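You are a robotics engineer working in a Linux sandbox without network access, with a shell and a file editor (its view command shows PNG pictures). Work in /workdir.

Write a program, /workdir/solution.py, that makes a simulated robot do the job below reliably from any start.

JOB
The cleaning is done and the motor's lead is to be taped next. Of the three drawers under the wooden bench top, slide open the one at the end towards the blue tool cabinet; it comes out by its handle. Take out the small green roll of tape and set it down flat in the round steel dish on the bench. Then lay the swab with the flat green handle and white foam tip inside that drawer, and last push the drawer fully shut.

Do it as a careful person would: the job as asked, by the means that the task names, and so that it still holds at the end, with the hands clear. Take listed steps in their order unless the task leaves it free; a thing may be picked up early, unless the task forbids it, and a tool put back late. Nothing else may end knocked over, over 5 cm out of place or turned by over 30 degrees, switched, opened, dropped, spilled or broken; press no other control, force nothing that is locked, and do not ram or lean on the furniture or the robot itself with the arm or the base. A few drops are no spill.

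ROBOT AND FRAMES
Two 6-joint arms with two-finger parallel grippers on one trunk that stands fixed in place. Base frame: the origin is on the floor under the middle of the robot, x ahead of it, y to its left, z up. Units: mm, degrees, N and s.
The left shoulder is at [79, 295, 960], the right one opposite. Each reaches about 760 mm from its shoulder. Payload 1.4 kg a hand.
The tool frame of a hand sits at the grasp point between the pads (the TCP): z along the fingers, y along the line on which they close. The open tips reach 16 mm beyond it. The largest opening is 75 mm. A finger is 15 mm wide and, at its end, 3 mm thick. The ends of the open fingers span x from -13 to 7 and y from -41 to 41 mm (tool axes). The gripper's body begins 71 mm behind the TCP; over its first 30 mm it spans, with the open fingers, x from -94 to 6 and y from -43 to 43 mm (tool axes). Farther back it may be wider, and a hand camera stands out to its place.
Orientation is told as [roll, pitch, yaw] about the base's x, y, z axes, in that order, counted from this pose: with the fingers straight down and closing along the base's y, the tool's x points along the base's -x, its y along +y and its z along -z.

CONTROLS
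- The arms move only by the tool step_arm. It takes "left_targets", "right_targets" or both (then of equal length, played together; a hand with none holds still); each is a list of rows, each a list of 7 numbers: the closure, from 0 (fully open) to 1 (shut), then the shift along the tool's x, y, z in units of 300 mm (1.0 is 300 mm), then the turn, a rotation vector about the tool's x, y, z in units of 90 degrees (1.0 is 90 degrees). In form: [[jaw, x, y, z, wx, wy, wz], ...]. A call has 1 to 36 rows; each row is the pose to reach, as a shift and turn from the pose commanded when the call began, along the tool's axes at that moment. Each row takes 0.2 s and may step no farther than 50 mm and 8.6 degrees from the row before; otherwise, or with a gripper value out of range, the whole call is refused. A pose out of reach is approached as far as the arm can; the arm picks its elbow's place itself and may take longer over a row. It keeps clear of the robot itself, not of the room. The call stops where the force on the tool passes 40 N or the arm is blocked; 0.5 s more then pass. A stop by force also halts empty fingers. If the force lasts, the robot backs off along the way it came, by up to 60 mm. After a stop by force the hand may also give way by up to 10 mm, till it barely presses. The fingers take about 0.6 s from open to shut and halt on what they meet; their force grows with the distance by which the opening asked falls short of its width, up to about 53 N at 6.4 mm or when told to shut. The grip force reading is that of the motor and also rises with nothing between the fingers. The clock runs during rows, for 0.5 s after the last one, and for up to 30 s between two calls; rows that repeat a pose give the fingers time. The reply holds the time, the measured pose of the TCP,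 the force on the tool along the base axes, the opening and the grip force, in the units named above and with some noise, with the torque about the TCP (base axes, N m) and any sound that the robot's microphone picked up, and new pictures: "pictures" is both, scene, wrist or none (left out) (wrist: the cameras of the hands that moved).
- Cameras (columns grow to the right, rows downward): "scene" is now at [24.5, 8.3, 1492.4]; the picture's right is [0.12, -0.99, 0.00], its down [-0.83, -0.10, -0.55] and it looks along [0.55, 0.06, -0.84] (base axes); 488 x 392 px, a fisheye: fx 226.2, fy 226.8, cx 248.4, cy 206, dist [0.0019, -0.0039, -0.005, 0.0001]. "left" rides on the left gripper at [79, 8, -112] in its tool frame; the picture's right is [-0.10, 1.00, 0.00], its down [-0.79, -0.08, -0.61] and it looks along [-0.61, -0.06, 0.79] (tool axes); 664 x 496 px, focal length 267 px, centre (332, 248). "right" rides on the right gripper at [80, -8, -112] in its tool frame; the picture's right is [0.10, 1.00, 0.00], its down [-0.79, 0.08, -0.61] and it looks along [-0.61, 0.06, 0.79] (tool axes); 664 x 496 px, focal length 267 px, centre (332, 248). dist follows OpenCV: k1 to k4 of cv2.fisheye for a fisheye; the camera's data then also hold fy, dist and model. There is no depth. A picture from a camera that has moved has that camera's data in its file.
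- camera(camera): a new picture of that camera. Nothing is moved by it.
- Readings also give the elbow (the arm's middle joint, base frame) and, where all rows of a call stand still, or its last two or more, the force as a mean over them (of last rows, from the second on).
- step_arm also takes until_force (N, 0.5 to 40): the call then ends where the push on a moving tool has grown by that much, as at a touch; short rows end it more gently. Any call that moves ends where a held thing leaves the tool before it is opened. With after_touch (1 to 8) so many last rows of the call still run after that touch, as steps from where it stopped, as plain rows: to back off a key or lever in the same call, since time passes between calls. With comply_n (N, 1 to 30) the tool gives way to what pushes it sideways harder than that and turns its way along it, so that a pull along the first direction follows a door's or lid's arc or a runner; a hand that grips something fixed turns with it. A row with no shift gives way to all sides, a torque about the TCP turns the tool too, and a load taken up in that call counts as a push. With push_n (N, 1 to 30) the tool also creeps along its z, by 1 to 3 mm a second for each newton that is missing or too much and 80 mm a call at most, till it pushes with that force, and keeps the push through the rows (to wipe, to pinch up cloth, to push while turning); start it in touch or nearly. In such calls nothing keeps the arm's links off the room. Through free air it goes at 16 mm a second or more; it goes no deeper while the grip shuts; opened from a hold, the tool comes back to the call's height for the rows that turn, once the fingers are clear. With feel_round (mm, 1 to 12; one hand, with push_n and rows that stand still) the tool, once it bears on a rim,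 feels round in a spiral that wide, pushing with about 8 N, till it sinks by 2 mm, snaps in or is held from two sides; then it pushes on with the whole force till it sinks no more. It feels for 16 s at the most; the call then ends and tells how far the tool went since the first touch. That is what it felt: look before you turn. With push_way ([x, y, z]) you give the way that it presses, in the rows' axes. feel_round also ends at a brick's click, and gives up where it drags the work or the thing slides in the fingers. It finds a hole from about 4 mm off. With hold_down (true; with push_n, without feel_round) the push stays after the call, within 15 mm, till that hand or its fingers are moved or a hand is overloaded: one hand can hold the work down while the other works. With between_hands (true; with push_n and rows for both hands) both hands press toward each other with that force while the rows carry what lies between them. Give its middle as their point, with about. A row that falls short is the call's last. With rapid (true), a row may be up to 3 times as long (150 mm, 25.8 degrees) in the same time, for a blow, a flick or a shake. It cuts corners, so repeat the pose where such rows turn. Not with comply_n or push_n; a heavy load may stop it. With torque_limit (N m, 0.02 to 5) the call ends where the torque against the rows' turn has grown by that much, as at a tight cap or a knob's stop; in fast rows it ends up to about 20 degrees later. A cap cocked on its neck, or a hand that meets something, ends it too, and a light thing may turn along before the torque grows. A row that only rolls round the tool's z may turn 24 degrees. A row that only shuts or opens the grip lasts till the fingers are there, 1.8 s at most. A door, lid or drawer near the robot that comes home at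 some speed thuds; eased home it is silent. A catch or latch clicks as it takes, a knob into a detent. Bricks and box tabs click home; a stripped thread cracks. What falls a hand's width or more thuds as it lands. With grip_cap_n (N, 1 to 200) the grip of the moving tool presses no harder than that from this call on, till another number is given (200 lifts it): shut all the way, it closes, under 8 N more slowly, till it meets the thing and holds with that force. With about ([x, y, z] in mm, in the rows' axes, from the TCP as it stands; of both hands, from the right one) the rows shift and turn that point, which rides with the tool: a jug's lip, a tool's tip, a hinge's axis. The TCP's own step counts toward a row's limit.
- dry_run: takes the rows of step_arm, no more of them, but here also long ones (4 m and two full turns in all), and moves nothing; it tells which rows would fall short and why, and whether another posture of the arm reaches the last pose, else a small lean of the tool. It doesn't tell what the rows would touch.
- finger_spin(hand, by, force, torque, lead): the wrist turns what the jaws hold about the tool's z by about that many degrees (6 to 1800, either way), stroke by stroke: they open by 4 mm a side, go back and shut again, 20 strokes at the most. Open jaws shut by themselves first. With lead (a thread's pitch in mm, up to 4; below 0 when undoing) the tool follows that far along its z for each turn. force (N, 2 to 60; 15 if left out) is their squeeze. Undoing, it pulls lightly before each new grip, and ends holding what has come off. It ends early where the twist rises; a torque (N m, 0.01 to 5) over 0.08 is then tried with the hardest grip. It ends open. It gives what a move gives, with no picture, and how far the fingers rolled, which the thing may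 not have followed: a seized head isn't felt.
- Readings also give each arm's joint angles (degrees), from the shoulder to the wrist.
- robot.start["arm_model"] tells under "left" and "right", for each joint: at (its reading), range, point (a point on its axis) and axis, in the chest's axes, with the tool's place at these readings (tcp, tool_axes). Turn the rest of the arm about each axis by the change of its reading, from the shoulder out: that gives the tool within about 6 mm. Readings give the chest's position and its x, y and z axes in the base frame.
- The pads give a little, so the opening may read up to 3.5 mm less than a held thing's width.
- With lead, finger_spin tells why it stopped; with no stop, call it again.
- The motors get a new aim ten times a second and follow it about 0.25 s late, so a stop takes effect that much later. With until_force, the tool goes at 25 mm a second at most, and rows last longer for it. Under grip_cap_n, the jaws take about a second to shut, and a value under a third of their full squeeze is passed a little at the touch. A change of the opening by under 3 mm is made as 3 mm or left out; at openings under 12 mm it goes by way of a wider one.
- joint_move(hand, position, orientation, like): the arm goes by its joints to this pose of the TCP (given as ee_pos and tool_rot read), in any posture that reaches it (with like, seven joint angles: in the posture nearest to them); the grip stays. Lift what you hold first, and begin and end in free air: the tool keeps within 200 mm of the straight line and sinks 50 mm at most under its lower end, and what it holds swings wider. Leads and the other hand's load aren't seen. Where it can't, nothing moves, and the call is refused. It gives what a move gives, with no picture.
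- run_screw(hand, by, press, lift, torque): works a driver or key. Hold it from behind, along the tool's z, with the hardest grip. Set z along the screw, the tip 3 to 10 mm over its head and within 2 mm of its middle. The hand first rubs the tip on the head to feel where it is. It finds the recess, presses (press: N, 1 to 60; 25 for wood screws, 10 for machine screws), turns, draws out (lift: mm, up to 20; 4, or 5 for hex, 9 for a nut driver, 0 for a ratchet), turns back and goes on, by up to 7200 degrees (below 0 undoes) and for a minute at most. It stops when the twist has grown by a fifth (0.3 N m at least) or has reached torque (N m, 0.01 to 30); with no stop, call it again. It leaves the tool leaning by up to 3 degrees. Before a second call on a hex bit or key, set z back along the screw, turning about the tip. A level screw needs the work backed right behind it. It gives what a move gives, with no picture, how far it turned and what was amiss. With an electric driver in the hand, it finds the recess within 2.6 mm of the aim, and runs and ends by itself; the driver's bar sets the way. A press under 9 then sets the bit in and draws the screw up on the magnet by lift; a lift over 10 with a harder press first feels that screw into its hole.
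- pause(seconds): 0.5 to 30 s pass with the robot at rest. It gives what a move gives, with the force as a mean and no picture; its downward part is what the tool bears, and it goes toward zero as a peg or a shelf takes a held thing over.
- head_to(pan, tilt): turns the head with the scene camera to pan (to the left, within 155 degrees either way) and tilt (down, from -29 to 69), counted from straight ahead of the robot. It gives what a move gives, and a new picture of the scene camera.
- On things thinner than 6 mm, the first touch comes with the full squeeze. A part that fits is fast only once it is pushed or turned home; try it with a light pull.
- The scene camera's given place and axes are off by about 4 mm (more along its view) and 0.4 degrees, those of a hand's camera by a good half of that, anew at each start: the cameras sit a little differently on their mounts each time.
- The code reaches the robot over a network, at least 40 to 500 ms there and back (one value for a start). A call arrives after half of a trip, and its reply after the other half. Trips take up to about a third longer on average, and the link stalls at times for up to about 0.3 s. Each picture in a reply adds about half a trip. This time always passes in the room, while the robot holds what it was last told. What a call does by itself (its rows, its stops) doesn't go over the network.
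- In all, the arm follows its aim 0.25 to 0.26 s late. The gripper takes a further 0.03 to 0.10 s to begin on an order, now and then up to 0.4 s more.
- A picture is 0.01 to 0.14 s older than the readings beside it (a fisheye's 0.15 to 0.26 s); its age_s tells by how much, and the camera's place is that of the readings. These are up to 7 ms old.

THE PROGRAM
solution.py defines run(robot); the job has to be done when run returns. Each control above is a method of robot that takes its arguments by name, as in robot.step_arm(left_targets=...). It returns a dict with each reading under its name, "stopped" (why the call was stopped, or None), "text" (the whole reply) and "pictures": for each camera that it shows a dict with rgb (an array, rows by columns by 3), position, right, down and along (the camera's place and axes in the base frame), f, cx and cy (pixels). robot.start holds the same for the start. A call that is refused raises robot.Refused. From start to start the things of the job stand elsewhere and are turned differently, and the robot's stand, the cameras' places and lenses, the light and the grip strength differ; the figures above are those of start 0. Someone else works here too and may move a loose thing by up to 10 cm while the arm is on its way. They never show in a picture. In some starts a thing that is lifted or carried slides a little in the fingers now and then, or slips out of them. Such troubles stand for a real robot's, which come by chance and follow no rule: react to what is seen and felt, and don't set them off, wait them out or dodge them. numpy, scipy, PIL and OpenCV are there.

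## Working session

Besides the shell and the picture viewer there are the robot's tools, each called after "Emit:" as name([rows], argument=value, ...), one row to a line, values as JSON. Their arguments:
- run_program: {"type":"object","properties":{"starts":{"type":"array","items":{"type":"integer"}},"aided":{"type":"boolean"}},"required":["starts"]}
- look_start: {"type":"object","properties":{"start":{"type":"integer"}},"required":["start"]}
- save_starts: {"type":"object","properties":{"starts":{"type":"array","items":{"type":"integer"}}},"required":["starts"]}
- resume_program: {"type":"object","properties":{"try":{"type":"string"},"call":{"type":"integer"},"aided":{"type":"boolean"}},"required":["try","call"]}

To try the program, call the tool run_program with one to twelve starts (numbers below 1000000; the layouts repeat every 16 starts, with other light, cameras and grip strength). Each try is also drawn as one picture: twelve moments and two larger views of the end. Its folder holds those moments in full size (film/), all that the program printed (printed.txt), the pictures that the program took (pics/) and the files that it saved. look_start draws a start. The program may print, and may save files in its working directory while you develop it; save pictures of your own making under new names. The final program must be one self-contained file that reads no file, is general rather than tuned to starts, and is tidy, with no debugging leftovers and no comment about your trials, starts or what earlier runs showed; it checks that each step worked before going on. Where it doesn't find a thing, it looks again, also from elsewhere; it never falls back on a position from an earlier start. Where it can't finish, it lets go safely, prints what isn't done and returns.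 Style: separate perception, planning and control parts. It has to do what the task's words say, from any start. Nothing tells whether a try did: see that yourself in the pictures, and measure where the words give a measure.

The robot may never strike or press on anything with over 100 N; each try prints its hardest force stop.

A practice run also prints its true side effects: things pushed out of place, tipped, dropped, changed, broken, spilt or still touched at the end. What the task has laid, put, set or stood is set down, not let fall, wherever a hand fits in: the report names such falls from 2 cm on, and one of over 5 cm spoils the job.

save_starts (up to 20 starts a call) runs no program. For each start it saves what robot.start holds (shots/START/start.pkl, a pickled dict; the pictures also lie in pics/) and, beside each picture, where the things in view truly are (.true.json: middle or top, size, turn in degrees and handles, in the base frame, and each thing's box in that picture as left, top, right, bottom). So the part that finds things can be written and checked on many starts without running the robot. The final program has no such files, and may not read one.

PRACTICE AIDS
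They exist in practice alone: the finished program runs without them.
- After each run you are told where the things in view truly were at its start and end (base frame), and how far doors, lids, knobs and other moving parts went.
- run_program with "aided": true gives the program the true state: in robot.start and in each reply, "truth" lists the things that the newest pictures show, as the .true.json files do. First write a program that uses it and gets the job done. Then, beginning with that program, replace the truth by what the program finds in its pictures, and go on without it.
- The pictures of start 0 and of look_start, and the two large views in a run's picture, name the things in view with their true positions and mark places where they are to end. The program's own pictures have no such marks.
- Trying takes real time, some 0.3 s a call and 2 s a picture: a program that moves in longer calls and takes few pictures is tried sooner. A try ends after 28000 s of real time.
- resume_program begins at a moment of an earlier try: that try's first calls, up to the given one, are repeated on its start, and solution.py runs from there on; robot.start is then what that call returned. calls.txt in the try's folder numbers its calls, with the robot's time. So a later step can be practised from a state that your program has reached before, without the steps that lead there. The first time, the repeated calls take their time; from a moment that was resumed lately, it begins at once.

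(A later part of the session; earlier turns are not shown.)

```bash
cd /workdir; cat src/50_control.py; cat src/10_base.py | sed -n 1,80p
```

```text
# ======================================================================================
# Control
# ======================================================================================
# The joints are soft and stick: each comes to rest short of its command, by an amount
# that depends on which way it was turning. Commands therefore lead the aim.

LEAD_FORWARD = np.array([0.3, 0.55, 0.45, 0.4, 0.25, 0.3])
LEAD_BACKWARD = np.array([0.3, 0.9, 1.0, 0.4, 0.25, 0.3])
LEAD_AGAINST_SAG = np.array([0.0, -0.9, -1.0, 0.0, 0.0, 0.0])
GRIP_FORCE = 30.0
MOST_ROWS = 36


class Arm:
    """One arm: turns poses into rows and keeps track of what it was told and where it is."""

    def __init__(self, robot, side):
        self.robot, self.side = robot, side
        self.reply = robot.start
        self.command = self.pose
        self.command_is_known = False
        self.opening_asked = FULL_OPENING
        self.way_out = []       # poses through which it leaves the tight place it is in

    def reading(self, name):
        return self.reply[f"{self.side}_{name}"]

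    @property
    def pose(self):
        angles = Rotation.from_euler("xyz", self.reading("tool_rot"), degrees=True)
        return Pose(np.array(self.reading("ee_pos")), angles.as_matrix() @ FINGERS_DOWN)

    @property
    def posture(self):
        return posture_for(self.side, self.pose)

    @property
    def opening(self):
        return self.reading("opening")

    @property
    def is_loaded(self):
        return self.opening_asked == 0 and self.opening > 4.0

    def grips(self, width, widest=None):
        return self.is_loaded and width - 6.0 < self.opening < (widest or width) + 4.0

    @property
    def is_borne(self):
        return self.reading("wrist_force")[2] > 9.0

    def rows(self, poses):
        closure = float(np.clip(1 - self.opening_asked / FULL_OPENING, 0, 1))
        back = self.command.axes.T
        return [[closure, *map(float, back @ (pose.position - self.command.position) / 300.0),
                 *map(float, rotation_vector(back @ pose.axes) / 90.0)] for pose in poses]

    def send(self, poses, **options):
        """One call through these poses; tells whether it was stopped on the way."""
        self.reply = self.robot.step_arm(**{f"{self.side}_targets": self.rows(poses)},
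                                         pictures="none", **options)
        if "out of reach" in self.reply["text"]:
            self.command_is_known = False
            if self.pose.gap(poses[-1])[0] > 25.0:
                self.command = self.pose
                raise Setback(f"the {self.side} arm does not reach")
        if "left the tool" in (self.reply["stopped"] or ""):
            self.opening_asked = max(self.opening, 20.0)
        if self.reply["stopped"]:
            self.command, self.command_is_known = self.pose, False
            return True
        self.command = poses[-1]
        return False

    def follow(self, poses):
        """Goes through poses, a row each, in as few calls as may be."""
        while poses:
            count = min(MOST_ROWS, len(poses))
            while count > 1 and max(self.command.gap(pose)[1] for pose in poses[:count]) > 150:
                count -= 1
            if self.send(poses[:count]):
                nearly_there = self.pose.gap(poses[count - 1])[0] < 20.0
                if not (nearly_there and "blocked" in self.reply["stopped"]):
                    raise Setback(f"the {self.side} arm was stopped on its way")
            poses = poses[count:]

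    def line_to(self, goal, step):
        """Rows on the straight way; shoulder and elbow turn slowly, or a stretched arm would swing."""
        distance, angle = self.command.gap(goal)
        bend = np.abs(posture_for(self.side, goal) - posture_for(self.side, self.command))[1:3].max()
        count = int(max(distance / step, angle / 6.0, bend / 1.5)) + 1
        return list(map(Pose, *self.command.towards(goal, np.arange(1, count + 1) / count)))

    def slide(self, goal, step=20.0):
        self.follow(self.line_to(goal, step))

    def press(self, goal, force, step=3.0):
        """Goes slowly towards a goal, as far as it reaches; tells whether the force stopped it."""
        def is_reached(pose):
            posture = posture_for(self.side, pose)
            return np.abs(posture - bounded(posture)).max() < 1.0

        poses = list(takewhile(is_reached, self.line_to(goal, step)))[:MOST_ROWS]
        return bool(poses) and self.send(poses, until_force=force)

    def travel(self, path, step=36.0):
        """Follows a path of postures, rather above than below it, starting and ending gently."""
        self.settle_command()
        path = np.vstack([posture_for(self.side, self.command), bounded(path[1:] + LEAD_AGAINST_SAG)])
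        _, positions, axes = arm_frames(self.side, path)
        shifts = np.linalg.norm(np.diff(positions, axis=0), axis=1) / step
        turns = np.linalg.norm(rotation_vector(np.swapaxes(axes[:-1], 1, 2) @ axes[1:]), axis=1)
        swings = np.abs(np.diff(path, axis=0)).max(1)
        progress = np.append(0, np.cumsum(np.max([shifts, turns / 7.5, swings / 9.0], 0) + 1e-9))
        paces = np.r_[0.4, 0.8, np.ones(max(int(progress[-1]) - 2, 0)), 0.8, 0.6, 0.4, 0.25, 0.1]
        marks = np.cumsum(paces) / paces.sum() * progress[-1]
        rows = np.stack([np.interp(marks, progress, joint) for joint in path.T], 1)
        _, positions, axes = arm_frames(self.side, rows)
        self.follow(list(map(Pose, positions, axes)))

    def settle_command(self):
        """In free air, tells the arm a pose outright if its command is in doubt or far off."""
        distance, angle = self.pose.gap(self.command)
        if not self.command_is_known or distance > 22.0 or angle > 3.5:
            pose, self.command_is_known = self.pose, True
            with suppress(self.robot.Refused):
                self.reply = self.robot.joint_move(
                    hand=self.side, position=self.reading("ee_pos"),
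                    orientation=self.reading("tool_rot"), like=self.reading("joint angles"))
                self.command = pose

    def lead(self, goal):
        """The command that brings each joint to where it is at the goal."""
        aim, now = posture_for(self.side, goal), self.posture
        commanded = posture_for(self.side, self.command)
        sense = np.sign(aim - now)
        least = np.where(sense > 0, LEAD_FORWARD, LEAD_BACKWARD)
        push = sense * np.clip(sense * (commanded - now), least, 2.5 * least)
        return pose_at(self.side, bounded(np.where(np.abs(aim - now) > 0.08, aim + push, commanded)))

    def reach(self, goal, within=1.5, height_within=4.0, step=15.0):
        """Goes straight to a pose nearby and corrects until the arm reads it."""
        for _ in range(4):
            miss = goal.position - self.pose.position
            is_aligned = self.pose.gap(goal)[1] < 2.5
            if is_aligned and np.hypot(*miss[:2]) < within and abs(miss[2]) < height_within:
                return
            self.slide(self.lead(goal), step)

    def lower(self, goal, beyond, near=12.0, step=7.0):
        """Goes down to a goal and a little beyond, in steps once it is near, until it is held up.

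        Returns how far before the goal that was, or None if it met nothing."""
        def short():
            return self.pose.position[2] - goal.position[2]

        stalls = 0
        while stalls < 2:
            before = short()
            if before < -beyond:
                return None
            advance = max(step, before - near) + 0.6 * step * stalls
            if self.send(self.line_to(self.lead(goal.shifted((before - advance) * UP)), 10.0)):
                break
            stalls = stalls + 1 + self.is_borne if before - short() < 0.25 * step else 0
        return short()

    def ease_off(self):
        """Takes the press off what the hand bears on."""
        self.slide(self.pose)

    def picture(self):
        """A picture from the hand, once the soft joints have come to rest."""
        self.reply = self.robot.pause(seconds=1.2)
        return self.robot.camera(camera=self.side)["pictures"][self.side]

    def set_opening(self, opening):
        self.opening_asked = opening
        self.send([self.command] * 3, grip_cap_n=GRIP_FORCE)

    def back_out(self):
        while self.way_out:
            self.slide(self.lead(self.way_out.pop()), 15.0)
"""Open the bench drawer nearest the blue cabinet, put its green tape in the steel dish,
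lay the green swab in the drawer and shut it.

Parts: geometry, robot model, perception, planning, control and the job itself.
The head's camera finds the bench and the things roughly. Before each grip and each
setting down in the dish, the camera of that hand finds them exactly. Each step is
checked by sight or by feel, and planned anew if it did not work out.

Lengths are in mm and angles in degrees, in the robot's base frame unless noted.
"""
from contextlib import suppress
from copy import copy
from dataclasses import dataclass, field, replace
from functools import cached_property
from itertools import product, takewhile
from typing import Callable

import cv2
import numpy as np
from scipy import ndimage, optimize
from scipy.spatial.transform import Rotation

# ======================================================================================
# The furniture and the things of the job
# ======================================================================================
# Bench frame: the origin lies under the middle of the shut drawer's handle, u runs along
# the bench's front to the right of someone facing it, and v runs into the bench.

BENCH_TOP, BENCH_UNDERSIDE = 800.0, 760.0
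BENCH_LENGTH, BENCH_DEPTH = 1400.0, 700.0
BENCH_EDGE = 20.0            # v of the top's front edge
BENCH_CLEAR_DEPTH = 440.0    # v beyond which tall equipment stands
DRAWER_PITCH = 421.0         # from one drawer's middle to the next
DRAWER_FRONT, DRAWER_PANEL = 36.5, 17.5
DRAWER_HALF, DRAWER_INNER_HALF = 208.0, 196.0
DRAWER_BOTTOM, DRAWER_FLOOR, DRAWER_RIM = 625.0, 667.5, 756.0
BENCH_CLUTTER_HEIGHT, DRAWER_CLUTTER_HEIGHT, ROLL_HEIGHT = 32.0, 62.0, 28.0
HANDLE_Z, HANDLE_HALF, HANDLE_RADIUS = 705.0, 66.0, 5.5
LABEL_Z, LABEL_HALF, FRONT_LOW = 737.5, (41.0, 10.0), 659.5

TAPE_RADIUS, TAPE_CORE, TAPE_HEIGHT = 30.0, 20.0, 18.5
DISH_RADIUS, DISH_FLOOR_RADIUS, DISH_HEIGHT, DISH_FLOOR = 55.0, 49.0, 27.0, 3.0
SWAB_HALF, SWAB_NECK = 61.5, 31.5      # from its middle to its ends and to its foam tip
SWAB_WIDTH, SWAB_HEIGHT = 12.0, 10.0   # of its handle
FOAM_WIDTH, FOAM_HEIGHT = 20.0, 14.0

SIDES = ("left", "right")
UP = np.array([0.0, 0.0, 1.0])


class Setback(Exception):
    """A step did not work out."""


# ======================================================================================
# Geometry
# ======================================================================================

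def unit(vector):
    vector = np.asarray(vector, float)
    return vector / np.linalg.norm(vector, axis=-1, keepdims=True)


def turn(axis, angle):
    """Rotation matrices about the x, y or z axis; angle may be an array."""
    angle = np.radians(np.asarray(angle, float))
    i = "xyz".index(axis)
    j, k = (i + 1) % 3, (i + 2) % 3
    matrix = np.zeros(angle.shape + (3, 3))
    matrix[..., i, i] = 1
    matrix[..., j, j] = matrix[..., k, k] = np.cos(angle)
    matrix[..., k, j] = np.sin(angle)
    matrix[..., j, k] = -np.sin(angle)
    return matrix


def direction(heading):
    """The level unit vector with this heading."""
    return turn("z", heading)[..., 0]
```

```bash
cd /workdir; sed -n 370,425p runs/041_start31/dbg.txt | grep -v "     T" | cut -c1-250; echo; sed -n 570,610p runs/041_start22/dbg.txt | cut -c1-200; grep -c "" runs/041_start*/dbg.txt; grep -h SETBACK runs/041_start*/dbg.txt
```

```text
   fit tape_outline 0.46 0.8 [-0.   0.   0.  -0.  -0.   0.1  0.   0.   0. ]
SEEN tape [ 397.9 -150.8  818.8] -0.0 [ 2.1 -3.   1. ]
#76 t=187.5 r n=4 p=[389.7, -156.1, 855.8] F=[-0.7, -0.5, 2.1] o=75.1 g=0.0   
#77 t=188.5 r n=2 p=[390.2, -156.6, 847.3] F=[0.7, 0.1, 2.3] o=75.1 g=0.0   
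#78 t=189.6 r n=2 p=[391.4, -155.5, 839.3] F=[-0.2, -1.3, 3.7] o=75.1 g=0.0   
#79 t=190.7 r n=2 p=[389.6, -154.9, 831.2] F=[0.2, 0.1, 4.4] o=75.1 g=0.0   
#80 t=191.7 r n=2 p=[391.1, -155.7, 823.9] F=[2.7, 1.3, 1.4] o=75.1 g=0.0   
#81 t=192.9 r n=2 p=[390.9, -153.5, 822.9] F=[-2.1, -3.3, 6.7] o=74.7 g=0.0   
#82 t=193.9 r n=2 p=[392.2, -153.5, 824.1] F=[0.3, -0.6, 0.0] o=75.1 g=0.1  stopped in row 2 (right hand): the force on the tool passed its limit at 40 N (the readings are from after the stop); the commanded pose is now the measured one ['stopped in 
OFFSET -0.41 [ 0.3 -0.7  8.2]
#83 t=195.8 r n=3 p=[392.2, -153.6, 824.1] F=[1.5, -0.3, 0.4] o=59.6 g=27.7 {'grip_cap_n': 30.0}  
#84 t=198.1 r n=8 p=[392.5, -152.7, 859.5] F=[-0.3, 0.5, -2.7] o=59.6 g=27.7   
#85 t=200.5 r n=9 p=[373.4, -164.6, 894.8] F=[3.3, 1.7, -1.3] o=59.6 g=28.0   

     T drawer 47.9
     T insulating tape [205.0, 629.0, 813.0] -102.0 0
     T steel parts dish [206.0, 627.0, 813.0] -12.0 0
     T foam swab [515.0, 556.0, 674.0] -60.0 1
#117 t=287.6 l n=36 p=[500.7, 426.5, 708.0] F=[-2.0, -3.8, 3.4] o=9.9 g=30.2 {'until_force': 15.0}  
     T drawer 1.5
     T insulating tape [205.0, 629.0, 813.0] -102.0 0
     T steel parts dish [206.0, 627.0, 813.0] -12.0 0
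     T foam swab [515.0, 603.0, 674.0] -60.0 1
#118 t=292.3 l n=36 p=[500.9, 427.8, 708.2] F=[-1.1, -1.9, 0.8] o=9.8 g=30.2 {'until_force': 18.0} stopped in row 20 (left hand): the force on the tool changed by as much as was asked; the commanded p
     T drawer -0.0
     T insulating tape [205.0, 629.0, 813.0] -102.0 0
     T steel parts dish [206.0, 627.0, 813.0] -12.0 0
     T foam swab [515.0, 604.0, 674.0] -60.0 1
#119 t=298.1 l n=36 p=[501.3, 428.5, 708.4] F=[-0.3, -2.0, 0.6] o=9.8 g=30.5 {'until_force': 21.0} stopped in row 25 (left hand): the force on the tool changed by as much as was asked; the commanded p
     T drawer -0.0
     T insulating tape [205.0, 629.0, 813.0] -102.0 0
     T steel parts dish [206.0, 627.0, 813.0] -12.0 0
     T foam swab [515.0, 604.0, 674.0] -60.0 1
#120 t=300.6 l n=9 p=[501.5, 429.9, 707.7] F=[-3.1, -9.1, 2.7] o=9.8 g=29.8 {'until_force': 30.0}  
     T drawer -0.0
     T insulating tape [205.0, 629.0, 813.0] -102.0 0
     T steel parts dish [206.0, 627.0, 813.0] -12.0 0
     T foam swab [515.0, 604.0, 674.0] -60.0 1
#121 t=301.5 l n=3 p=[501.2, 431.3, 704.9] F=[0.5, -0.1, -3.4] o=38.8 g=0.3 {'grip_cap_n': 30.0} stopped in row 1 (left hand): the force on the tool passed its limit at 40 N (the readings are from aft
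     T drawer -0.0
     T insulating tape [205.0, 629.0, 813.0] -102.0 0
     T steel parts dish [206.0, 627.0, 813.0] -12.0 0
     T foam swab [515.0, 604.0, 674.0] -60.0 1
#122 t=303.6 l n=7 p=[472.9, 409.6, 725.4] F=[1.3, 0.1, -1.6] o=43.9 g=0.0   
     T drawer -0.0
     T insulating tape [205.0, 629.0, 813.0] -102.0 0
     T steel parts dish [206.0, 627.0, 813.0] -12.0 0
     T foam swab [515.0, 604.0, 674.0] -60.0 1
#123 joint_move {'hand': 'left', 'position': [472.9, 409.6, 725.4], 'orientation': [66.4, -22.1, -38.9], 'like': [3.3, 60.1, 0.0, 129.9, -70.6, 131.1, -45.8]} 
     T drawer -0.0
     T insulating tape [205.0, 629.0, 813.0] -102.0 0
     T steel parts dish [206.0, 627.0, 813.0] -12.0 0
     T foam swab [515.0, 604.0, 674.0] -60.0 1
#124 t=312.8 l n=35 p=[-83.5, 546.7, 1003.2] F=[-1.3, 4.6, 0.6] o=43.9 g=0.0   
     T drawer -0.0
runs/041_start17/dbg.txt:699
runs/041_start18/dbg.txt:641
runs/041_start19/dbg.txt:662
runs/041_start20/dbg.txt:674
runs/041_start21/dbg.txt:694
runs/041_start22/dbg.txt:657
runs/041_start23/dbg.txt:1003
runs/041_start24/dbg.txt:849
runs/041_start25/dbg.txt:995
runs/041_start26/dbg.txt:639
runs/041_start28/dbg.txt:632
runs/041_start31/dbg.txt:894
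SETBACK the swab is not where it was
```

```bash
cd /workdir; cat src/30_plan.py
```

```text
# ======================================================================================
# Planning: clearances and paths
# ======================================================================================

TUCKED_RADIUS = 440.0


def tucked(azimuth):
    """A posture with the hand high and near its shoulder."""
    return np.array([azimuth, 8.0, 92.0, 76.0, 0.0, 0.0])


def parked(side, azimuth=130.0):
    return tucked(azimuth if side == "left" else -azimuth)


def combinations(*choices):
    """All combinations of some choices, as one array for each of these."""
    return np.array(list(product(*choices)), float).T


def box_distance(points, low, high):
    low, high = np.asarray(low, float), np.asarray(high, float)
    excess = np.abs(points - (low + high) / 2) - (high - low) / 2
    return np.linalg.norm(np.maximum(excess, 0), axis=-1) + np.minimum(excess.max(-1), 0)


def column_distance(sideways, above):
    """Distance to an upright body, from the distances to its side and to its top."""
    return (np.hypot(np.maximum(sideways, 0), np.maximum(above, 0))
            + np.minimum(np.maximum(sideways, above), 0))


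def radial_distance(points, centre):
    return np.hypot(points[..., 0] - centre[0], points[..., 1] - centre[1])


@dataclass(frozen=True)
class World:
    """What an arm has to keep clear of."""
    postures: dict
    bench: Bench = None
    opened: float = 0.0
    clutter: tuple = ()
    dish: np.ndarray = None
    mishaps: tuple = ()     # tool poses at which something went wrong

    def with_drawer_at(self, opened):
        shift = (self.opened - opened) * self.bench.inward
        return replace(self, opened=opened, clutter=(
            self.clutter[0], *(replace(patch, shift=shift) for patch in self.clutter[1:])))

    def without(self, points, reach):
        return replace(self, clutter=tuple(patch.without(points, reach) for patch in self.clutter))

    def mishap_costs(self, positions, axes):
        costs = np.zeros(positions.shape[:-1])
        for pose in self.mishaps:
            alike = np.einsum("...ij,ij->...", axes, pose.axes) > 1 + 2 * np.cos(np.radians(20.0))
            costs += 20.0 * (alike & (np.linalg.norm(positions - pose.position, axis=-1) < 40.0))
        return costs

    def furniture_distance(self, points, working=False):
        """Distance to the bench and its drawers. What works may touch the handle and the surfaces."""
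        sink = 39.0 if working else 0.0
        local = self.bench.to_bench(points)
        left, right = self.bench.span
        front = DRAWER_FRONT - self.opened
        back = BENCH_EDGE + BENCH_DEPTH
        boxes = [([left, BENCH_EDGE, BENCH_UNDERSIDE], [right, back, BENCH_TOP - sink]),
                 ([left + 20, DRAWER_FRONT, 0], [right - 20, back, BENCH_UNDERSIDE]),
                 ([left, BENCH_CLEAR_DEPTH, 0], [right, back, 1300])]
        bars = [(-self.bench.end * DRAWER_PITCH * k, 0.0) for k in (1, 2)]
        bars += [] if working else [(0.0, -self.opened)]
        boxes += [([u - HANDLE_HALF - 6, v - 6, HANDLE_Z - 6],
                   [u + HANDLE_HALF + 6, v + DRAWER_FRONT, HANDLE_Z + 6]) for u, v in bars]
        if self.opened > 0:
            outer, inner, low = DRAWER_HALF, DRAWER_INNER_HALF, DRAWER_BOTTOM
            boxes += [([-outer, front, low], [outer, front + DRAWER_PANEL, DRAWER_RIM]),
                      ([-outer, front, low], [-inner, DRAWER_FRONT, DRAWER_RIM]),
                      ([inner, front, low], [outer, DRAWER_FRONT, DRAWER_RIM]),
                      ([-outer, front, low], [outer, DRAWER_FRONT, DRAWER_FLOOR - sink])]
        return np.min([box_distance(local, *box) for box in boxes], 0)

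    def things_distance(self, points):
        distance = np.full(points.shape[:-1], np.inf)
        for patch in self.clutter:
            distance = np.minimum(distance, patch.distance(points))
        if self.dish is not None:
            rise = np.clip((points[..., 2] - BENCH_TOP) / DISH_HEIGHT, 0, 1)
            wall = DISH_FLOOR_RADIUS + rise * (DISH_RADIUS - DISH_FLOOR_RADIUS)
            distance = np.minimum(distance, column_distance(
                np.abs(radial_distance(points, self.dish) - wall) - 1,
                points[..., 2] - BENCH_TOP - DISH_HEIGHT))
        return distance

    def robot_distance(self, side, points):
        """Distance to the trunk and to the other arm."""
        other = SIDES[side == "left"]
        distances = [box_distance(points, *PLATE),
                     radial_distance(points, MAST_AT) - MAST_RADIUS,
                     column_distance(radial_distance(points, (0, 0)) - STAND_RADIUS,
                                     points[..., 2] - PLATE[0][2])]
        distances += [column_distance(radial_distance(points, base) - 50.0,
                                      np.abs(points[..., 2] - 930.0) - 70.0)
                      for base in SHOULDER.values()]
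        centres, radii = body_balls(other, self.postures[other])
        large = radii > 4.0
        centres, radii = centres[large], np.maximum(radii[large], 20.0)
        squares = ((points**2).sum(-1)[..., None] - 2 * points @ centres.T + (centres**2).sum(-1))
        distances.append((np.sqrt(np.maximum(squares, 0)) - radii - 10.0).min(-1))
        return np.min(distances, 0)

    def unseen_distance(self, side, points):
        """Distance to the rest of the room: away from the bench, an arm stays drawn in."""
        left, right = self.bench.span
        in_work_place = -box_distance(self.bench.to_bench(points), [left - 200, -650, 0],
                                      [right + 200, BENCH_DEPTH, 2500])
        return np.maximum(in_work_place, TUCKED_RADIUS - radial_distance(points, SHOULDER[side]))

    def clearances(self, side, postures, opening=FULL_OPENING, load=None, working=False):
        """Least distances of the arm, of the fingers and of a held thing to anything else."""
        joints, positions, axes = arm_frames(side, postures)
        links, link_radii = arm_balls(joints)
        hand, hand_radii = place_balls(hand_balls(side), positions, axes)
        body = np.concatenate([links[:, 3:], hand], 1)
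        body_radii = np.concatenate([link_radii[3:], hand_radii])
        far, far_radii = body[:, 10:], body_radii[10:]
        to_upper_arm = (np.linalg.norm(far[:, :, None] - links[:, None, :6], axis=-1)
                        - far_radii[:, None] - link_radii[:6]).min((1, 2))

        def least(points, radii, may_touch):
            distance = np.minimum(self.robot_distance(side, points), self.things_distance(points))
            if self.bench is not None:
                distance = np.min([distance, self.furniture_distance(points, may_touch),
                                   self.unseen_distance(side, points)], 0)
            return (distance - radii).min(1)

        arm = np.minimum(least(body, body_radii, False), to_upper_arm)
        fingers = least(*place_balls(finger_balls(opening), positions, axes), working)
        held = np.full(len(arm), np.inf)
        if load is not None:
            held = least(*place_balls(load, positions, axes), working)
        return arm, fingers, held


@dataclass(frozen=True)
class Router:
    """Finds clear ways for one arm."""
    world: World
    side: str
    opening: float = FULL_OPENING
    load: np.ndarray = None
    margin: float = 32.0

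    def clearance(self, postures):
        return np.min(self.world.clearances(self.side, postures, self.opening, self.load), 0)

    @staticmethod
    def between(start, end):
        count = int(np.abs(end - start).max() / 2.0) + 2
        return np.linspace(start, end, count)

    def is_clear(self, path, ends):
        """Whether a path keeps the margin; next to its ends it may be as tight as they are."""
        needed = np.full(len(path), self.margin)
        for posture, room in ends:
            away = np.abs(path - posture).max(1)
            needed = np.minimum(needed, room - 3.0 + 0.5 * away)
        return bool(np.all(self.clearance(path) >= needed))

    def straight(self, poses):
        """Postures along straight lines through poses, or None where one is out of reach."""
        parts = []
        for start, end in zip(poses, poses[1:]):
            distance, angle = start.gap(end)
            count = int(max(distance / 10.0, angle / 2.0)) + 2
            postures, room = solve_postures(self.side, *start.towards(end, np.linspace(0, 1, count)))
            tightest = room[1:-1].min(initial=np.inf)
            if tightest < min(6.0, *room[[0, -1]]) - 0.5 or np.abs(np.diff(postures, axis=0)).max() > 20:
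                return None
            parts.append(postures)
        return np.vstack(parts)

    def direct(self, start, goal, ends):
        """A clear path that is straight for the tool or for the joints, perhaps higher up, or None."""
        first, last = pose_at(self.side, start), pose_at(self.side, goal)
        level = max(first.position[2], last.position[2])
        for lift in (None, 0.0, 50.0, 120.0):
            raised = [] if lift is None else [
                pose.shifted(UP * (level + lift - pose.position[2])) for pose in (first, last)]
            if all(room_at(self.side, pose) > 6.0 for pose in raised):
                path = self.straight([first, *raised, last])
                if path is not None and self.is_clear(path, ends):
                    return path
            stops = [bounded(posture_for(self.side, pose), 32.0) for pose in raised]
            corners = bounded([start, *stops, goal])
            path = np.vstack([self.between(a, b) for a, b in zip(corners, corners[1:])])
            if self.is_clear(path, ends):
                return path
        return None

    def route(self, start, goal):
        """A clear path of postures: direct, by way of a tucked posture, or on a detour."""
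        ends = [(posture, self.clearance(posture)[0]) for posture in (start, goal)]
        for stops in ([], [tucked(goal[0])], [tucked(start[0])]):
            corners = [start, *stops, goal]
            legs = [self.direct(a, b, ends) for a, b in zip(corners, corners[1:])]
            if all(leg is not None for leg in legs):
                return np.vstack(legs)
        return self.detour(start, goal, ends)

    def detour(self, start, goal, ends):
        """Grows a tree from each end until they meet, then cuts the corners."""
        random = np.random.default_rng(0)
        low = np.maximum(np.minimum(start, goal) - 50, POSTURE_MIN + 4)
        high = np.minimum(np.maximum(start, goal) + 50, POSTURE_MAX - 4)
        low[2] = max(low[2], 25.0)
        trees = [[[start]], [[goal]]]

        def nearest(tree, posture):
            return min(tree, key=lambda branch: np.linalg.norm(branch[-1] - posture))

        def joins(a, b):
            return self.is_clear(self.between(a, b), ends)

        for count in range(900):
            grown, other = trees[count % 2], trees[1 - count % 2]
            aim = random.uniform(low, high)
            branch = nearest(grown, aim)
            step = branch[-1] + unit(aim - branch[-1]) * random.uniform(8.0, 45.0)
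            step = bounded(np.clip(step, low, high))
            if not joins(branch[-1], step):
                continue
            grown.append(branch + [step])
            opposite = nearest(other, step)
            if joins(step, opposite[-1]):
                corners = branch + [step] + opposite[::-1]
                return self.shortened(corners[::-1] if count % 2 else corners, joins, random)
        return None

    def shortened(self, corners, joins, random):
        path = np.vstack([self.between(a, b) for a, b in zip(corners, corners[1:])])
        for _ in range(60):
            i, j = np.sort(random.integers(0, len(path), 2))
            if j - i > 2 and joins(path[i], path[j]):
                path = np.vstack([path[:i], self.between(path[i], path[j]), path[j + 1:]])
        return path


# ======================================================================================
# Planning: the drawer
# ======================================================================================

HANDLE_OPENING, HANDLE_DEPTH, HANDLE_BACK_OFF, HANDLE_LOOK = 44.0, 4.0, 40.0, 70.0
TRAVELS, FULL_TRAVEL = (310.0, 290.0, 270.0, 250.0, 230.0), 328.0


def look_distance(opened):
    """How far from the handle a hand looks at it; an open drawer leaves less room."""
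    return np.interp(opened, (0.0, 200.0), (HANDLE_LOOK, HANDLE_BACK_OFF))


@dataclass(frozen=True)
class Stroke:
    """A grip on the handle, told for the shut drawer, and how far out it is to leave the drawer."""
    side: str
    shut: Pose
    goal: float

    def pose(self, bench, opened):
        return self.shut.shifted(-opened * bench.inward)


def stroke_scores(world, side, positions, axes, goal):
    """The least room and clearance of grips on the handle, as they come, slide and leave."""
    stops = [(opened, 0.0) for opened in np.linspace(world.opened, goal, 5)]
    stops += [(opened, look_distance(opened)) for opened in (world.opened, goal)]
    score = np.full(len(axes), np.inf)
    for opened, back in stops:
        moved = positions - opened * world.bench.inward - back * axes[:, :, 2]
        postures, room = solve_postures(side, moved, axes)
        live = (room > 5.0) & (score > 0)
        score[~live] = -1.0
        if live.any():
            arm, fingers, _ = replace(world, opened=opened).clearances(
                side, postures[live], HANDLE_OPENING, working=True)
            score[live] = np.min([score[live], room[live], arm - 14.0, 5.0 * fingers], 0)
    return score


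def clears_stand(bench, opened):
    front = np.linspace(-1, 1, 9)[:, None] * [DRAWER_HALF, 0, 0] + [0, DRAWER_FRONT - opened, 0]
    return radial_distance(bench.to_base(front), (0, 0)).min() > STAND_RADIUS + 40


def plan_stroke(world, goals):
    """A grip on the handle that goes with the drawer to one of the goals, the farther the better."""
    bench = world.bench
    tilt, roll, swing = combinations(range(35, 80, 5), (-90, 90), range(-50, 51, 10))
    axes = tool_axes(bench.heading, tilt) @ turn("z", roll) @ turn("y", swing)
    positions = bench.handle(0.0) + HANDLE_DEPTH * axes[:, :, 2]
    along_bar = axes @ CAMERA_AXIS @ bench.axes[:, 0]
    flaws = (0.1 * np.abs(swing) + 0.3 * np.abs(tilt - 60) + 20.0 * along_bar**2
             + world.mishap_costs(positions, axes))
    best = (-np.inf, None)
    for side, goal in product(SIDES, (goal for goal in goals if clears_stand(bench, goal))):
        score = stroke_scores(world, side, positions, axes, goal)
        beyond = positions + (18.0 - min(world.opened, goal)) * bench.inward - 12.0 * UP
        spare = solve_postures(side, beyond, axes)[1]
        merit = (np.minimum(score, 20.0) + (1.5 if goal else 3.0) * np.minimum(spare, 5.0)
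                 + 0.25 * abs(goal - world.opened) - flaws)
        merit = np.where(score > 0, merit, -np.inf)
        index = merit.argmax()
        if merit[index] > best[0]:
            best = merit[index], Stroke(side, Pose(positions[index], axes[index]), goal)
< truncated lines 318-425 >
...       ready[ready] = self.share_seen(live[ready], rise[ready]) >= (0.5 if self.is_goal else 0.8)
            hover[live[ready]] = height
            live = live[clear & ~ready]
        shape = self.positions.shape[:2]
        return np.where(hover > 0, cost + 0.02 * hover, np.inf).reshape(shape), hover.reshape(shape)

    def spread(self, points, indices):
        """Points of the thing at the places of these tool poses."""
        place = indices // len(TILTS)
        return self.places[place, None] + points @ np.swapaxes(turn("z", self.headings[place]), 1, 2)

    def held_clearance(self, indices, rise, working):
        if not self.is_goal:
            return np.full(len(indices), np.inf)
        points = self.spread(self.thing.balls[:, :3], indices) + rise[:, None]
        distance = np.minimum(self.world.furniture_distance(points, working),
                              self.world.things_distance(points))
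        return (distance - self.thing.balls[:, 3]).min(1)

    def share_seen(self, indices, rise):
        """How much of the marks the hand's camera sees; at the goal, the load hides the farther part."""
        if self.marks is None or not len(indices):
            return np.ones(len(indices))
        return share_in_sight(self.world, self.spread(self.marks, indices),
                              self.positions.reshape(-1, 3)[indices] + rise,
                              self.axes.reshape(-1, 3, 3)[indices], -2.0, 21.0 if self.is_goal else 50.0)

    def cheapest(self, surcharge):
        """The station that costs least, with a surcharge by arm, place and tilt."""
        total = self.cost + surcharge
        side, place, tilt = np.unravel_index(total.argmin(), total.shape)
        index = np.array([place * len(TILTS) + tilt])
        hover = self.rise(index, self.hover[side, place, tilt])[0]
        tool = Pose(self.positions[place, tilt], self.axes[place, tilt])
        camera = tool.place(CAMERA_AT)[2] - self.places[place, 2]
        peeks = np.outer(np.arange(max(self.thing.headroom, LOWEST_VIEW - camera), hover[2], 8.0), UP)
        peek = next((rise for rise in peeks if self.share_seen(index, rise)[0] > 0.85), hover)
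        return Station(self.thing, SIDES[side], tool, TILTS[tilt], self.places[place], hover, peek,
                       self.is_goal, total.min())


def taking_stations(world, thing, pose):
    """The swab may be gripped off its middle. The pads turn it straight, and a leaning tape too."""
    if thing.is_round:
        headings = HEADINGS + heading_of(pose.axes[:, 1])
        askew = np.abs(direction(headings + 90.0) @ pose.axes[:, 2])
        return Stations(world, thing, pose.position, headings, np.where(askew < 0.3, 80 * askew, np.inf))
    angles = range(-thing.most_askew, thing.most_askew + 1, 12)
    along, askew, about = combinations(range(-45, 46, 15), angles, (0, 180))
    costs = 0.02 * askew**2 + 0.4 * np.abs(along) + 30.0 * (along > 20)
    return Stations(world, thing, pose.position + np.outer(along, pose.axes[:, 0]),
                    heading_of(pose.axes[:, 0]) + askew + about, costs)


def dish_stations(world, thing):
    """In the middle of the dish if it can be, else nearer to the robot."""
    nearer, headings = combinations((0, 5, 10), HEADINGS)
    shoulder = min(SHOULDER.values(), key=lambda base: radial_distance(base, world.dish))
    places = (world.dish + np.outer(nearer, direction(heading_of(shoulder - world.dish)))
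              + (DISH_FLOOR + thing.rest) * UP)
    rim = circle(DISH_RADIUS, DISH_HEIGHT - DISH_FLOOR - thing.rest, 16)
    return Stations(world, thing, places, headings, 0.3 * nearer, margin=5.0, landmark=rim)


def drawer_floor(world, thing, step):
    """A grid of places for a thing on the part of the drawer's floor that is pulled out."""
    front = DRAWER_FRONT + DRAWER_PANEL - world.opened
    grid = product(np.arange(-160.0, 161.0, step), np.arange(front + 48, -30.0, step))
    return world.bench.to_base(np.reshape([(u, v, DRAWER_FLOOR + thing.rest) for u, v in grid], (-1, 3)))


def free_space(world, thing, places, headings):
    points = places[:, None] + thing.balls[:, :3] @ np.swapaxes(turn("z", headings), 1, 2)
    distance = np.minimum(world.furniture_distance(points, True), world.things_distance(points))
    return (distance - thing.balls[:, 3]).min(1)


def drawer_stations(world, thing):
    """On the freest parts of the drawer's floor, at each of some distances from each shoulder."""
    grid = drawer_floor(world, thing, 15.0)
    places = np.repeat(grid, len(HEADINGS) // 2, 0)
    headings = np.tile(HEADINGS[HEADINGS < 180], len(grid)) + world.bench.heading
    free = np.minimum(free_space(world, thing, places, headings), 36.0)
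    merit = free + np.random.default_rng(0).uniform(0, 10, len(free))
    best = set()
    for base, (near, far) in product(SHOULDER.values(), zip(REACH_BANDS, REACH_BANDS[1:])):
        reach = radial_distance(places, base)
        band = np.flatnonzero((free > 3.0) & (reach >= near) & (reach < far))
        best.update(band[np.argsort(-merit[band])[:16]])
    if not best:
        raise Setback(f"the drawer has no room for the {thing.name}")
    best, about, banks = combinations(best, (0, 180), (0, -30, 30)).astype(int)
    return Stations(world, thing, places[best], headings[best] + about, 0.25 * np.abs(banks),
                    margin=36.0, banks=banks)


def resting_places(world, thing):
    """Free places near each arm and near both: on the bench top, for the tape also in the drawer."""
    left, right = world.bench.span
    grid = product(np.arange(left + 75, right - 74, 45.0), np.arange(BENCH_EDGE + 46, 340.0, 45.0))
    on_top = world.bench.to_base([(u, v, BENCH_TOP + thing.rest) for u, v in grid])
    surfaces = [(on_top[world.clutter[0].is_in_sight(on_top, 70.0)], 7, 25.0)]
    surfaces += [(drawer_floor(world, thing, 12.0), 2, 9.0)] if thing.is_round else []
    chosen = []
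    for places, count, margin in surfaces:
        free = np.min([free_space(world, thing, places, np.full(len(places), heading))
                       for heading in (0.0, 45.0, 90.0, 135.0)], 0)
        places = places[free > margin]
        reaches = [radial_distance(places, base) for base in SHOULDER.values()]
        for miss in (*(np.abs(reach - 450.0) for reach in reaches), np.maximum(*reaches)):
            chosen += list(places[np.argsort(miss)[:count]])
    return np.unique(np.reshape(chosen, (-1, 3)), axis=0)


class Itinerary:
    """How a thing gets to its goal: with one grip if that does well, else by way of rests,
    where another grip or the other arm takes over."""

    def __init__(self, world, thing):
        world = replace(world, postures={side: parked(side) for side in SIDES})
        self.world, self.thing = world, thing
        self.goal = (dish_stations if thing.is_round else drawer_stations)(world, thing)
        self.ends = [(self.goal, np.zeros((len(self.goal.places), 1)))]

    def slant_costs(self, level_at):
        """By the tool's tilt at which the thing is level, and that at which it is set down."""
        slant = np.abs(np.subtract.outer(level_at, TILTS)) / self.thing.most_slant
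        return np.where(slant < 1.01, 14.0 * slant**2, np.inf)

    def costs_in_hand(self, stations, normal=UP):
        """The cost still to come after taking the thing at these stations, by arm, place and tilt."""
        setting = np.min([(ends.cost + onward).min(1) for ends, onward in self.ends], 0)
        slant_costs = self.slant_costs(levelling_tilt(stations.axes, normal))
        return (slant_costs + setting[:, None, None]).min(-1)

    def add_rests(self):
        """Lets a leg also end at a rest, at the cost of taking the thing on from there."""
        places, count = resting_places(self.world, self.thing), len(HEADINGS)
        if len(self.ends) > 1 or not len(places):
            return
        headings = np.tile(HEADINGS, len(places))
        rests = Stations(self.world, self.thing, np.repeat(places, count, 0), headings)
        alike = count if self.thing.is_round else 2
        for _ in range(2):
            taking = (rests.cost + self.costs_in_hand(rests)).min((0, 2))
            taking = taking.reshape(len(places), alike, -1)
            onward = np.broadcast_to(taking.min(1, keepdims=True), taking.shape)
            self.ends[1:] = [(rests, REST_COST + onward.reshape(-1, 1))]

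    def settle(self, choose):
        """The chosen station or None; rests are weighed only where going straight is costly."""
        station = choose()
        if station.cost > REST_COST + 22.0:
            self.add_rests()
            station = choose()
        return station if np.isfinite(station.cost) else None

    def taking(self, pose, limit=np.inf):
        """The station at which to take the thing; None if there is none, or surely none under a cost."""
        takes = taking_stations(self.world, self.thing, pose)
        if takes.cost.min() + self.goal.cost.min() >= limit:
            return None
        return self.settle(lambda: takes.cheapest(self.costs_in_hand(takes, pose.axes[:, 2])))

    def setting(self, side, hold):
        """The station at which to set the thing down, or None."""
        other_arm = np.where(np.array(SIDES) == side, 0, np.inf)
        surcharge = other_arm[:, None, None] + self.slant_costs(levelling_tilt(np.eye(3), hold.axes[:, 2]))
        return self.settle(lambda: min(
            (stations.cheapest(surcharge + onward) for stations, onward in self.ends),
            key=lambda station: station.cost))


def plan_taking(world, thing, pose):
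    """The station at which to take a thing, or None. Another grip has to be clearly better."""
    if not thing.lies_flat(pose):       # it rests on the clutter, and seems to be part of it
        return Itinerary(world.without([pose.position], 85.0), thing).taking(pose)
    best = Itinerary(world, thing).taking(pose)
    for other in OTHER_GRIPS[thing]:
        limit = best.cost - OTHER_GRIP_COST if best else np.inf
        station = limit > 0 and Itinerary(world, other).taking(pose, limit)
        if station and station.cost < limit:
            best = replace(station, cost=station.cost + OTHER_GRIP_COST)
    return best


def plan_access(world, thing, pose, station):
    """A stroke after which a thing in the drawer is clearly easier to take than now, or None."""
    least, stroke = station.cost - 5.0 if station else np.inf, None
    if pose.position[2] > DRAWER_RIM or least < AWKWARD_COST:
        return None
    for goal in (FULL_TRAVEL, max(world.opened - 35.0, min(TRAVELS))):
        if abs(goal - world.opened) <= 10.0:
            continue
        moved = pose.shifted((world.opened - goal) * world.bench.inward)
        other = plan_taking(world.with_drawer_at(goal), thing, moved)
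        if other and other.cost < least:
            with suppress(Setback):
                stroke, least = plan_stroke(world, [goal]), other.cost
    return stroke


def within_reach(side, tool, rise=0.0):
    """The pose, tilted further if the arm would be stretched there or at a rise above it."""
    more = np.arange(0.0, 20.0, 0.5)
    across = direction(heading_of(tool.position - SHOULDER[side]) - 90.0)
    axes = rotation_matrix(np.outer(more, across)) @ tool.axes
    room = np.minimum(*(solve_postures(side, tool.position + shift, axes)[1] for shift in (0.0, rise)))
    return Pose(tool.position, axes[(tightness(room, 10.0) + 1.2 * more).argmin()])


def first_look(world, station, pose):
    """A posture at or near a station's hover in which the thing lies well inside the hand's picture."""
    thing = station.thing
    back, up, nod = combinations((0, 20, 40, 60), (0, 25, 50), (0, 10, 20))
    heading = heading_of(station.tool.axes[:, 1]) - 90.0
    hover = station.tool.position + station.hover
    positions = hover - np.outer(back, direction(heading)) + np.outer(up, UP)
    axes = tool_axes(heading, station.tilt - nod)
    postures, room = solve_postures(station.side, positions, axes)
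    clear = (room > 6.0) & (np.min(world.clearances(station.side, postures, thing.opening), 0) > 22.0)
    seen = share_in_sight(world, pose.place(thing.marks), positions, axes, 6.0, 45.0)
    cost = 0.03 * (back + up) + 0.08 * nod - 10.0 * seen
    return postures[np.where(clear | (back + up + nod == 0), cost, np.inf).argmin()]


def hovering(station, aim):
    return within_reach(station.side, aim.shifted(station.hover))


def taking_pose(station, planned, sighting):
    """The station's tool pose, carried over from the thing's planned pose to where it is sighted."""
    spin = sighting.pose.axes @ planned.axes.T
    tool = Pose(sighting.pose.position + spin @ (station.tool.position - planned.position),
                sighting.skew @ spin @ station.tool.axes)
    return within_reach(station.side, tool, station.peek)


def straightened(pose, station):
    """The pose of a thing once the pads have turned it straight about the station's place."""
    axis, closing = pose.axes[:, 2 if station.thing.is_round else 0], station.tool.axes[:, 1]
    spin = np.degrees(np.arcsin(axis @ closing)) * unit(np.cross(closing, axis))
    return pose.turned(rotation_matrix(spin), station.place)


def setting_pose(station, hold, shift, skew):
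    """The tool pose at which a held thing just meets the surface at the station's place, as shifted."""
    thing, axes = station.thing, station.tool.axes
    lowest = (hold.place(thing.balls[:, :3]) @ axes[2] - thing.balls[:, 3]).min()
    position = station.place - axes @ hold.position
    position[2] = max(station.place[2] - thing.rest - lowest, station.tool.position[2])
    return within_reach(station.side, Pose(position + shift, skew @ axes))


def above_dish(station, aim):
    """The pose over the aim in which the tape clears the rim and the camera still looks down on it."""
    camera = station.tool.place(CAMERA_AT)[2] - BENCH_TOP
    rise = max(DISH_HEIGHT + 12.0, DISH_HEIGHT + 30.0 - camera)
    return within_reach(station.side, aim.shifted(rise * UP))


def plan_lookout(world, place):
    """An arm and a posture in which its camera looks at a place from well above it."""
    heading, tilt, back, height = combinations(HEADINGS, (20, 35, 50), (0, 70, 140), (900, 980))
    axes = tool_axes(heading, tilt)
    positions = place * [1, 1, 0] - back[:, None] * direction(heading) + np.outer(height, UP)
    sight_lines = np.einsum("ni,nij->nj", place - positions, axes) - CAMERA_AT
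    off_centre = np.abs(np.degrees(np.arctan2(-sight_lines[:, 0], sight_lines[:, 2])) - 15.0)
    best = (np.inf, None)
    for side in SIDES:
        postures, room = solve_postures(side, positions, axes)
        clear = (room > 15.0) & (np.min(world.clearances(side, postures), 0) > 35.0)
        cost = np.where(clear, off_centre + 0.05 * back + 0.05 * np.abs(postures[:, 5]), np.inf)
        if cost.min() < best[0]:
            best = cost.min(), (side, postures[cost.argmin()])
    return best[1]
```

```bash
cd /workdir; ls -d runs/03[0-9]_* runs/04*_* | wc -l; for f in runs/0{2[6-9],3[0-9],4[01]}_start*/dbg.txt; do grep -H "passed its limit" $f | cut -c1-170; done; echo; grep -h -A1 "until_force': 30.0" runs/0{3[4-9],4[01]}_start*/dbg.txt | grep "^#" | cut -c1-130 | head -60
```

```text
122
runs/026_start209/dbg.txt:#48 t=107.3 l n=1 p=[692.8, 65.4, 863.0] F=[7.4, -2.9, -1.1] o=59.1 g=29.0  stopped in row 1 (left hand): the force on the tool passed its limit
runs/026_start209/dbg.txt:#116 t=260.1 l n=1 p=[459.6, -55.0, 824.3] F=[8.6, -7.0, -0.2] o=44.2 g=0.0  stopped in row 1 (left hand): the force on the tool passed its limi
runs/027_start209/dbg.txt:#48 t=116.0 l n=1 p=[694.2, 63.0, 852.5] F=[0.2, 0.0, -1.3] o=61.3 g=27.7  stopped in row 1 (left hand): the force on the tool passed its limit 
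runs/031_start241/dbg.txt:#89 t=245.0 l n=1 p=[466.9, -70.8, 831.9] F=[7.3, -8.4, -0.5] o=44.5 g=0.1  stopped in row 1 (left hand): the force on the tool passed its limit
runs/031_start241/dbg.txt:#101 t=291.9 l n=2 p=[476.9, -100.9, 858.3] F=[-4.9, 8.0, 0.4] o=44.5 g=0.0  stopped in row 2 (left hand): the force on the tool passed its limi
runs/038_start17/dbg.txt:#110 t=269.1 l n=2 p=[424.1, 112.0, 837.6] F=[0.3, -0.7, -0.1] o=72.7 g=0.1  stopped in row 2 (left hand): the force on the tool passed its limit
runs/040_start29/dbg.txt:#134 t=357.3 l n=8 p=[432.6, 68.1, 773.3] F=[-2.4, 1.0, 0.8] o=44.0 g=0.0  stopped in row 6 (left hand): the force on the tool passed its limit a
runs/041_start22/dbg.txt:#121 t=301.5 l n=3 p=[501.2, 431.3, 704.9] F=[0.5, -0.1, -3.4] o=38.8 g=0.3 {'grip_cap_n': 30.0} stopped in row 1 (left hand): the force on the t
runs/041_start31/dbg.txt:#82 t=193.9 r n=2 p=[392.2, -153.5, 824.1] F=[0.3, -0.6, 0.0] o=75.1 g=0.1  stopped in row 2 (right hand): the force on the tool passed its limit

#124 t=303.4 l n=9 p=[627.5, 111.9, 707.7] F=[-10.7, 2.3, 3.5] o=9.9 g=31.5 {'until_force': 30.0}  
#114 t=313.5 l n=9 p=[543.9, 6.6, 701.9] F=[-10.3, 8.5, 6.6] o=9.4 g=36.0 {'until_force': 30.0}  
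#143 t=383.2 l n=9 p=[625.9, 116.2, 705.2] F=[-3.2, -2.3, 0.4] o=9.9 g=31.1 {'until_force': 30.0}  
#112 t=325.5 l n=9 p=[448.9, 82.6, 717.8] F=[-8.7, 5.6, 5.6] o=9.0 g=26.8 {'until_force': 30.0}  
#164 t=388.1 l n=9 p=[701.0, 47.9, 701.8] F=[-16.8, 5.4, 7.5] o=9.8 g=33.1 {'until_force': 30.0}  
#178 t=517.1 l n=9 p=[552.0, 4.0, 695.5] F=[-9.9, 6.0, 5.9] o=9.9 g=32.9 {'until_force': 30.0}  
#173 t=406.7 l n=9 p=[627.9, 115.3, 704.0] F=[-10.7, 0.3, 4.8] o=9.9 g=31.9 {'until_force': 30.0}  
#154 t=417.1 l n=9 p=[501.4, 427.6, 707.8] F=[-7.6, -8.1, 5.7] o=9.9 g=34.4 {'until_force': 30.0}  
#184 t=438.2 l n=9 p=[556.0, 4.4, 695.6] F=[-10.9, 7.0, 5.9] o=9.6 g=28.5 {'until_force': 30.0}  
#210 t=563.4 r n=9 p=[590.9, 23.3, 705.0] F=[-12.4, -8.4, 7.2] o=8.4 g=26.5 {'until_force': 30.0}  
#161 t=429.6 l n=9 p=[623.8, 118.4, 705.2] F=[-7.9, 0.9, 2.8] o=9.7 g=30.9 {'until_force': 30.0}  
#224 t=525.9 l n=9 p=[701.5, 45.0, 703.1] F=[-6.9, -1.3, 2.4] o=10.0 g=34.1 {'until_force': 30.0}  
#170 t=429.0 l n=9 p=[627.0, 131.1, 695.0] F=[-15.9, 3.6, 5.1] o=8.5 g=42.0 {'until_force': 30.0}  
#157 t=366.6 l n=9 p=[544.9, 73.6, 701.7] F=[-9.5, 6.1, 5.1] o=9.2 g=27.1 {'until_force': 30.0}  
#159 t=390.7 l n=9 p=[475.5, 81.5, 704.0] F=[-9.0, 6.2, 4.1] o=9.2 g=32.3 {'until_force': 30.0}  
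#142 t=335.1 l n=9 p=[626.3, 117.4, 704.8] F=[-4.1, -3.0, 0.9] o=9.9 g=29.2 {'until_force': 30.0}  
#171 t=437.9 l n=9 p=[464.9, 226.7, 713.4] F=[-9.8, 7.5, 5.3] o=9.1 g=35.5 {'until_force': 30.0}  
#137 t=343.7 l n=9 p=[544.7, 4.3, 701.3] F=[-9.7, 6.7, 5.7] o=9.1 g=27.0 {'until_force': 30.0}  
#166 t=418.8 l n=9 p=[628.6, 117.9, 701.6] F=[-11.4, 0.7, 3.7] o=9.4 g=31.5 {'until_force': 30.0}  
#161 t=444.6 l n=9 p=[451.2, 85.7, 717.4] F=[-11.5, 6.9, 7.6] o=9.0 g=26.7 {'until_force': 30.0}  
#141 t=321.8 l n=9 p=[501.4, 429.6, 707.8] F=[-3.1, -9.1, 2.2] o=9.8 g=31.2 {'until_force': 30.0}  
#142 t=404.9 l n=9 p=[549.8, -69.0, 698.7] F=[-19.9, 11.4, 9.8] o=9.9 g=34.8 {'until_force': 30.0}  
#221 t=576.8 r n=9 p=[697.7, -85.6, 702.0] F=[2.2, -0.5, 0.0] o=9.2 g=33.5 {'until_force': 30.0} stopped in row 8 (right hand): th
#139 t=364.4 l n=9 p=[626.7, 112.9, 708.5] F=[-7.3, -0.6, 2.9] o=10.0 g=34.1 {'until_force': 30.0}  
#188 t=485.4 l n=9 p=[553.8, 3.6, 695.0] F=[-10.7, 8.1, 6.2] o=9.6 g=32.1 {'until_force': 30.0}  
#159 t=436.5 l n=9 p=[546.6, 75.7, 701.3] F=[-12.0, 6.6, 7.6] o=8.9 g=33.7 {'until_force': 30.0}  
#164 t=379.7 l n=9 p=[627.4, 115.1, 704.7] F=[-12.2, 1.6, 4.0] o=9.6 g=32.3 {'until_force': 30.0}  
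#172 t=427.4 l n=9 p=[544.0, 7.8, 702.1] F=[-7.6, 7.0, 4.4] o=9.8 g=32.9 {'until_force': 30.0}  
#191 t=496.5 r n=9 p=[588.3, 22.9, 706.8] F=[-12.9, -7.4, 7.3] o=8.6 g=36.2 {'until_force': 30.0}  
#151 t=330.8 l n=9 p=[500.3, 432.8, 706.1] F=[-4.9, -9.3, 1.7] o=9.1 g=27.0 {'until_force': 30.0}  
#219 t=598.4 l n=9 p=[544.5, 75.4, 701.9] F=[-13.6, 8.9, 7.4] o=9.2 g=27.3 {'until_force': 30.0}  
#279 t=806.8 l n=9 p=[475.1, 81.0, 704.2] F=[-11.2, 6.8, 5.5] o=9.2 g=31.0 {'until_force': 30.0}  
#173 t=386.3 l n=9 p=[626.7, 115.7, 704.9] F=[-11.5, 2.8, 2.8] o=9.9 g=31.8 {'until_force': 30.0}  
#161 t=406.7 l n=9 p=[485.8, 230.3, 711.0] F=[-9.6, 6.0, 6.4] o=7.5 g=25.1 {'until_force': 30.0}  
#164 t=379.0 r n=9 p=[589.4, 21.9, 706.8] F=[-12.1, -7.8, 6.6] o=8.6 g=36.6 {'until_force': 30.0}  
#270 t=692.0 l n=9 p=[699.0, 46.2, 703.4] F=[-11.0, 0.4, 2.7] o=9.8 g=33.1 {'until_force': 30.0}  
#243 t=616.1 l n=9 p=[552.2, -69.4, 698.5] F=[-9.4, 7.1, 4.9] o=9.9 g=29.9 {'until_force': 30.0}  
#165 t=418.2 l n=9 p=[627.0, 117.8, 704.9] F=[-9.1, 1.1, 3.8] o=9.6 g=28.5 {'until_force': 30.0}  
#197 t=651.8 l n=9 p=[474.5, 80.2, 704.0] F=[-11.1, 6.6, 5.5] o=9.2 g=32.4 {'until_force': 30.0}  
#173 t=398.6 l n=9 p=[549.0, 5.5, 698.4] F=[-11.7, 8.2, 6.2] o=9.0 g=28.8 {'until_force': 30.0}  
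#170 t=426.2 l n=9 p=[464.9, 1.7, 709.6] F=[-7.8, 7.3, 6.0] o=9.2 g=33.7 {'until_force': 30.0}  
#171 t=390.7 l n=9 p=[628.0, 116.1, 703.4] F=[-9.8, 0.0, 4.3] o=9.9 g=32.4 {'until_force': 30.0}  
#176 t=439.9 l n=9 p=[544.5, 6.6, 701.6] F=[-10.6, 7.6, 6.3] o=9.3 g=36.0 {'until_force': 30.0}  
#149 t=386.7 l n=9 p=[475.5, 82.7, 704.2] F=[-10.0, 6.0, 5.2] o=9.5 g=30.1 {'until_force': 30.0}  
#125 t=309.7 l n=9 p=[468.5, 218.6, 712.2] F=[-8.9, 7.6, 4.7] o=8.1 g=29.8 {'until_force': 30.0}  
#112 t=284.5 l n=9 p=[543.6, 8.1, 701.9] F=[-10.7, 9.2, 7.5] o=9.8 g=34.7 {'until_force': 30.0}  
#116 t=277.0 r n=9 p=[589.9, 21.7, 706.7] F=[-12.2, -7.6, 6.0] o=8.5 g=36.5 {'until_force': 30.0}  
#119 t=302.2 l n=9 p=[624.7, 121.0, 702.5] F=[-14.2, 3.9, 5.4] o=9.4 g=32.7 {'until_force': 30.0}  
#128 t=355.5 l n=9 p=[447.7, 82.9, 717.5] F=[-8.6, 6.2, 5.3] o=9.2 g=28.4 {'until_force': 30.0}  
#120 t=300.6 l n=9 p=[501.5, 429.9, 707.7] F=[-3.1, -9.1, 2.7] o=9.8 g=29.8 {'until_force': 30.0}  
#181 t=451.0 l n=9 p=[696.3, 51.3, 701.8] F=[-16.1, 3.8, 6.8] o=10.0 g=29.8 {'until_force': 30.0}  
#156 t=414.0 l n=9 p=[549.7, -69.2, 698.9] F=[-10.5, 8.8, 6.1] o=9.9 g=31.2 {'until_force': 30.0}  
#181 t=443.9 r n=9 p=[698.1, -87.8, 702.9] F=[2.8, -0.7, -0.4] o=9.5 g=34.2 {'until_force': 30.0} stopped in row 9 (right hand): t
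#112 t=303.4 l n=9 p=[625.9, 117.5, 705.7] F=[-14.5, 2.6, 6.2] o=10.0 g=26.9 {'until_force': 30.0}  
#110 t=312.1 l n=9 p=[544.9, 76.3, 702.1] F=[-7.0, 6.1, 4.1] o=9.5 g=26.3 {'until_force': 30.0}  
#161 t=395.9 l n=9 p=[466.5, 5.1, 709.7] F=[-9.9, 7.7, 6.2] o=9.2 g=34.6 {'until_force': 30.0}  
```

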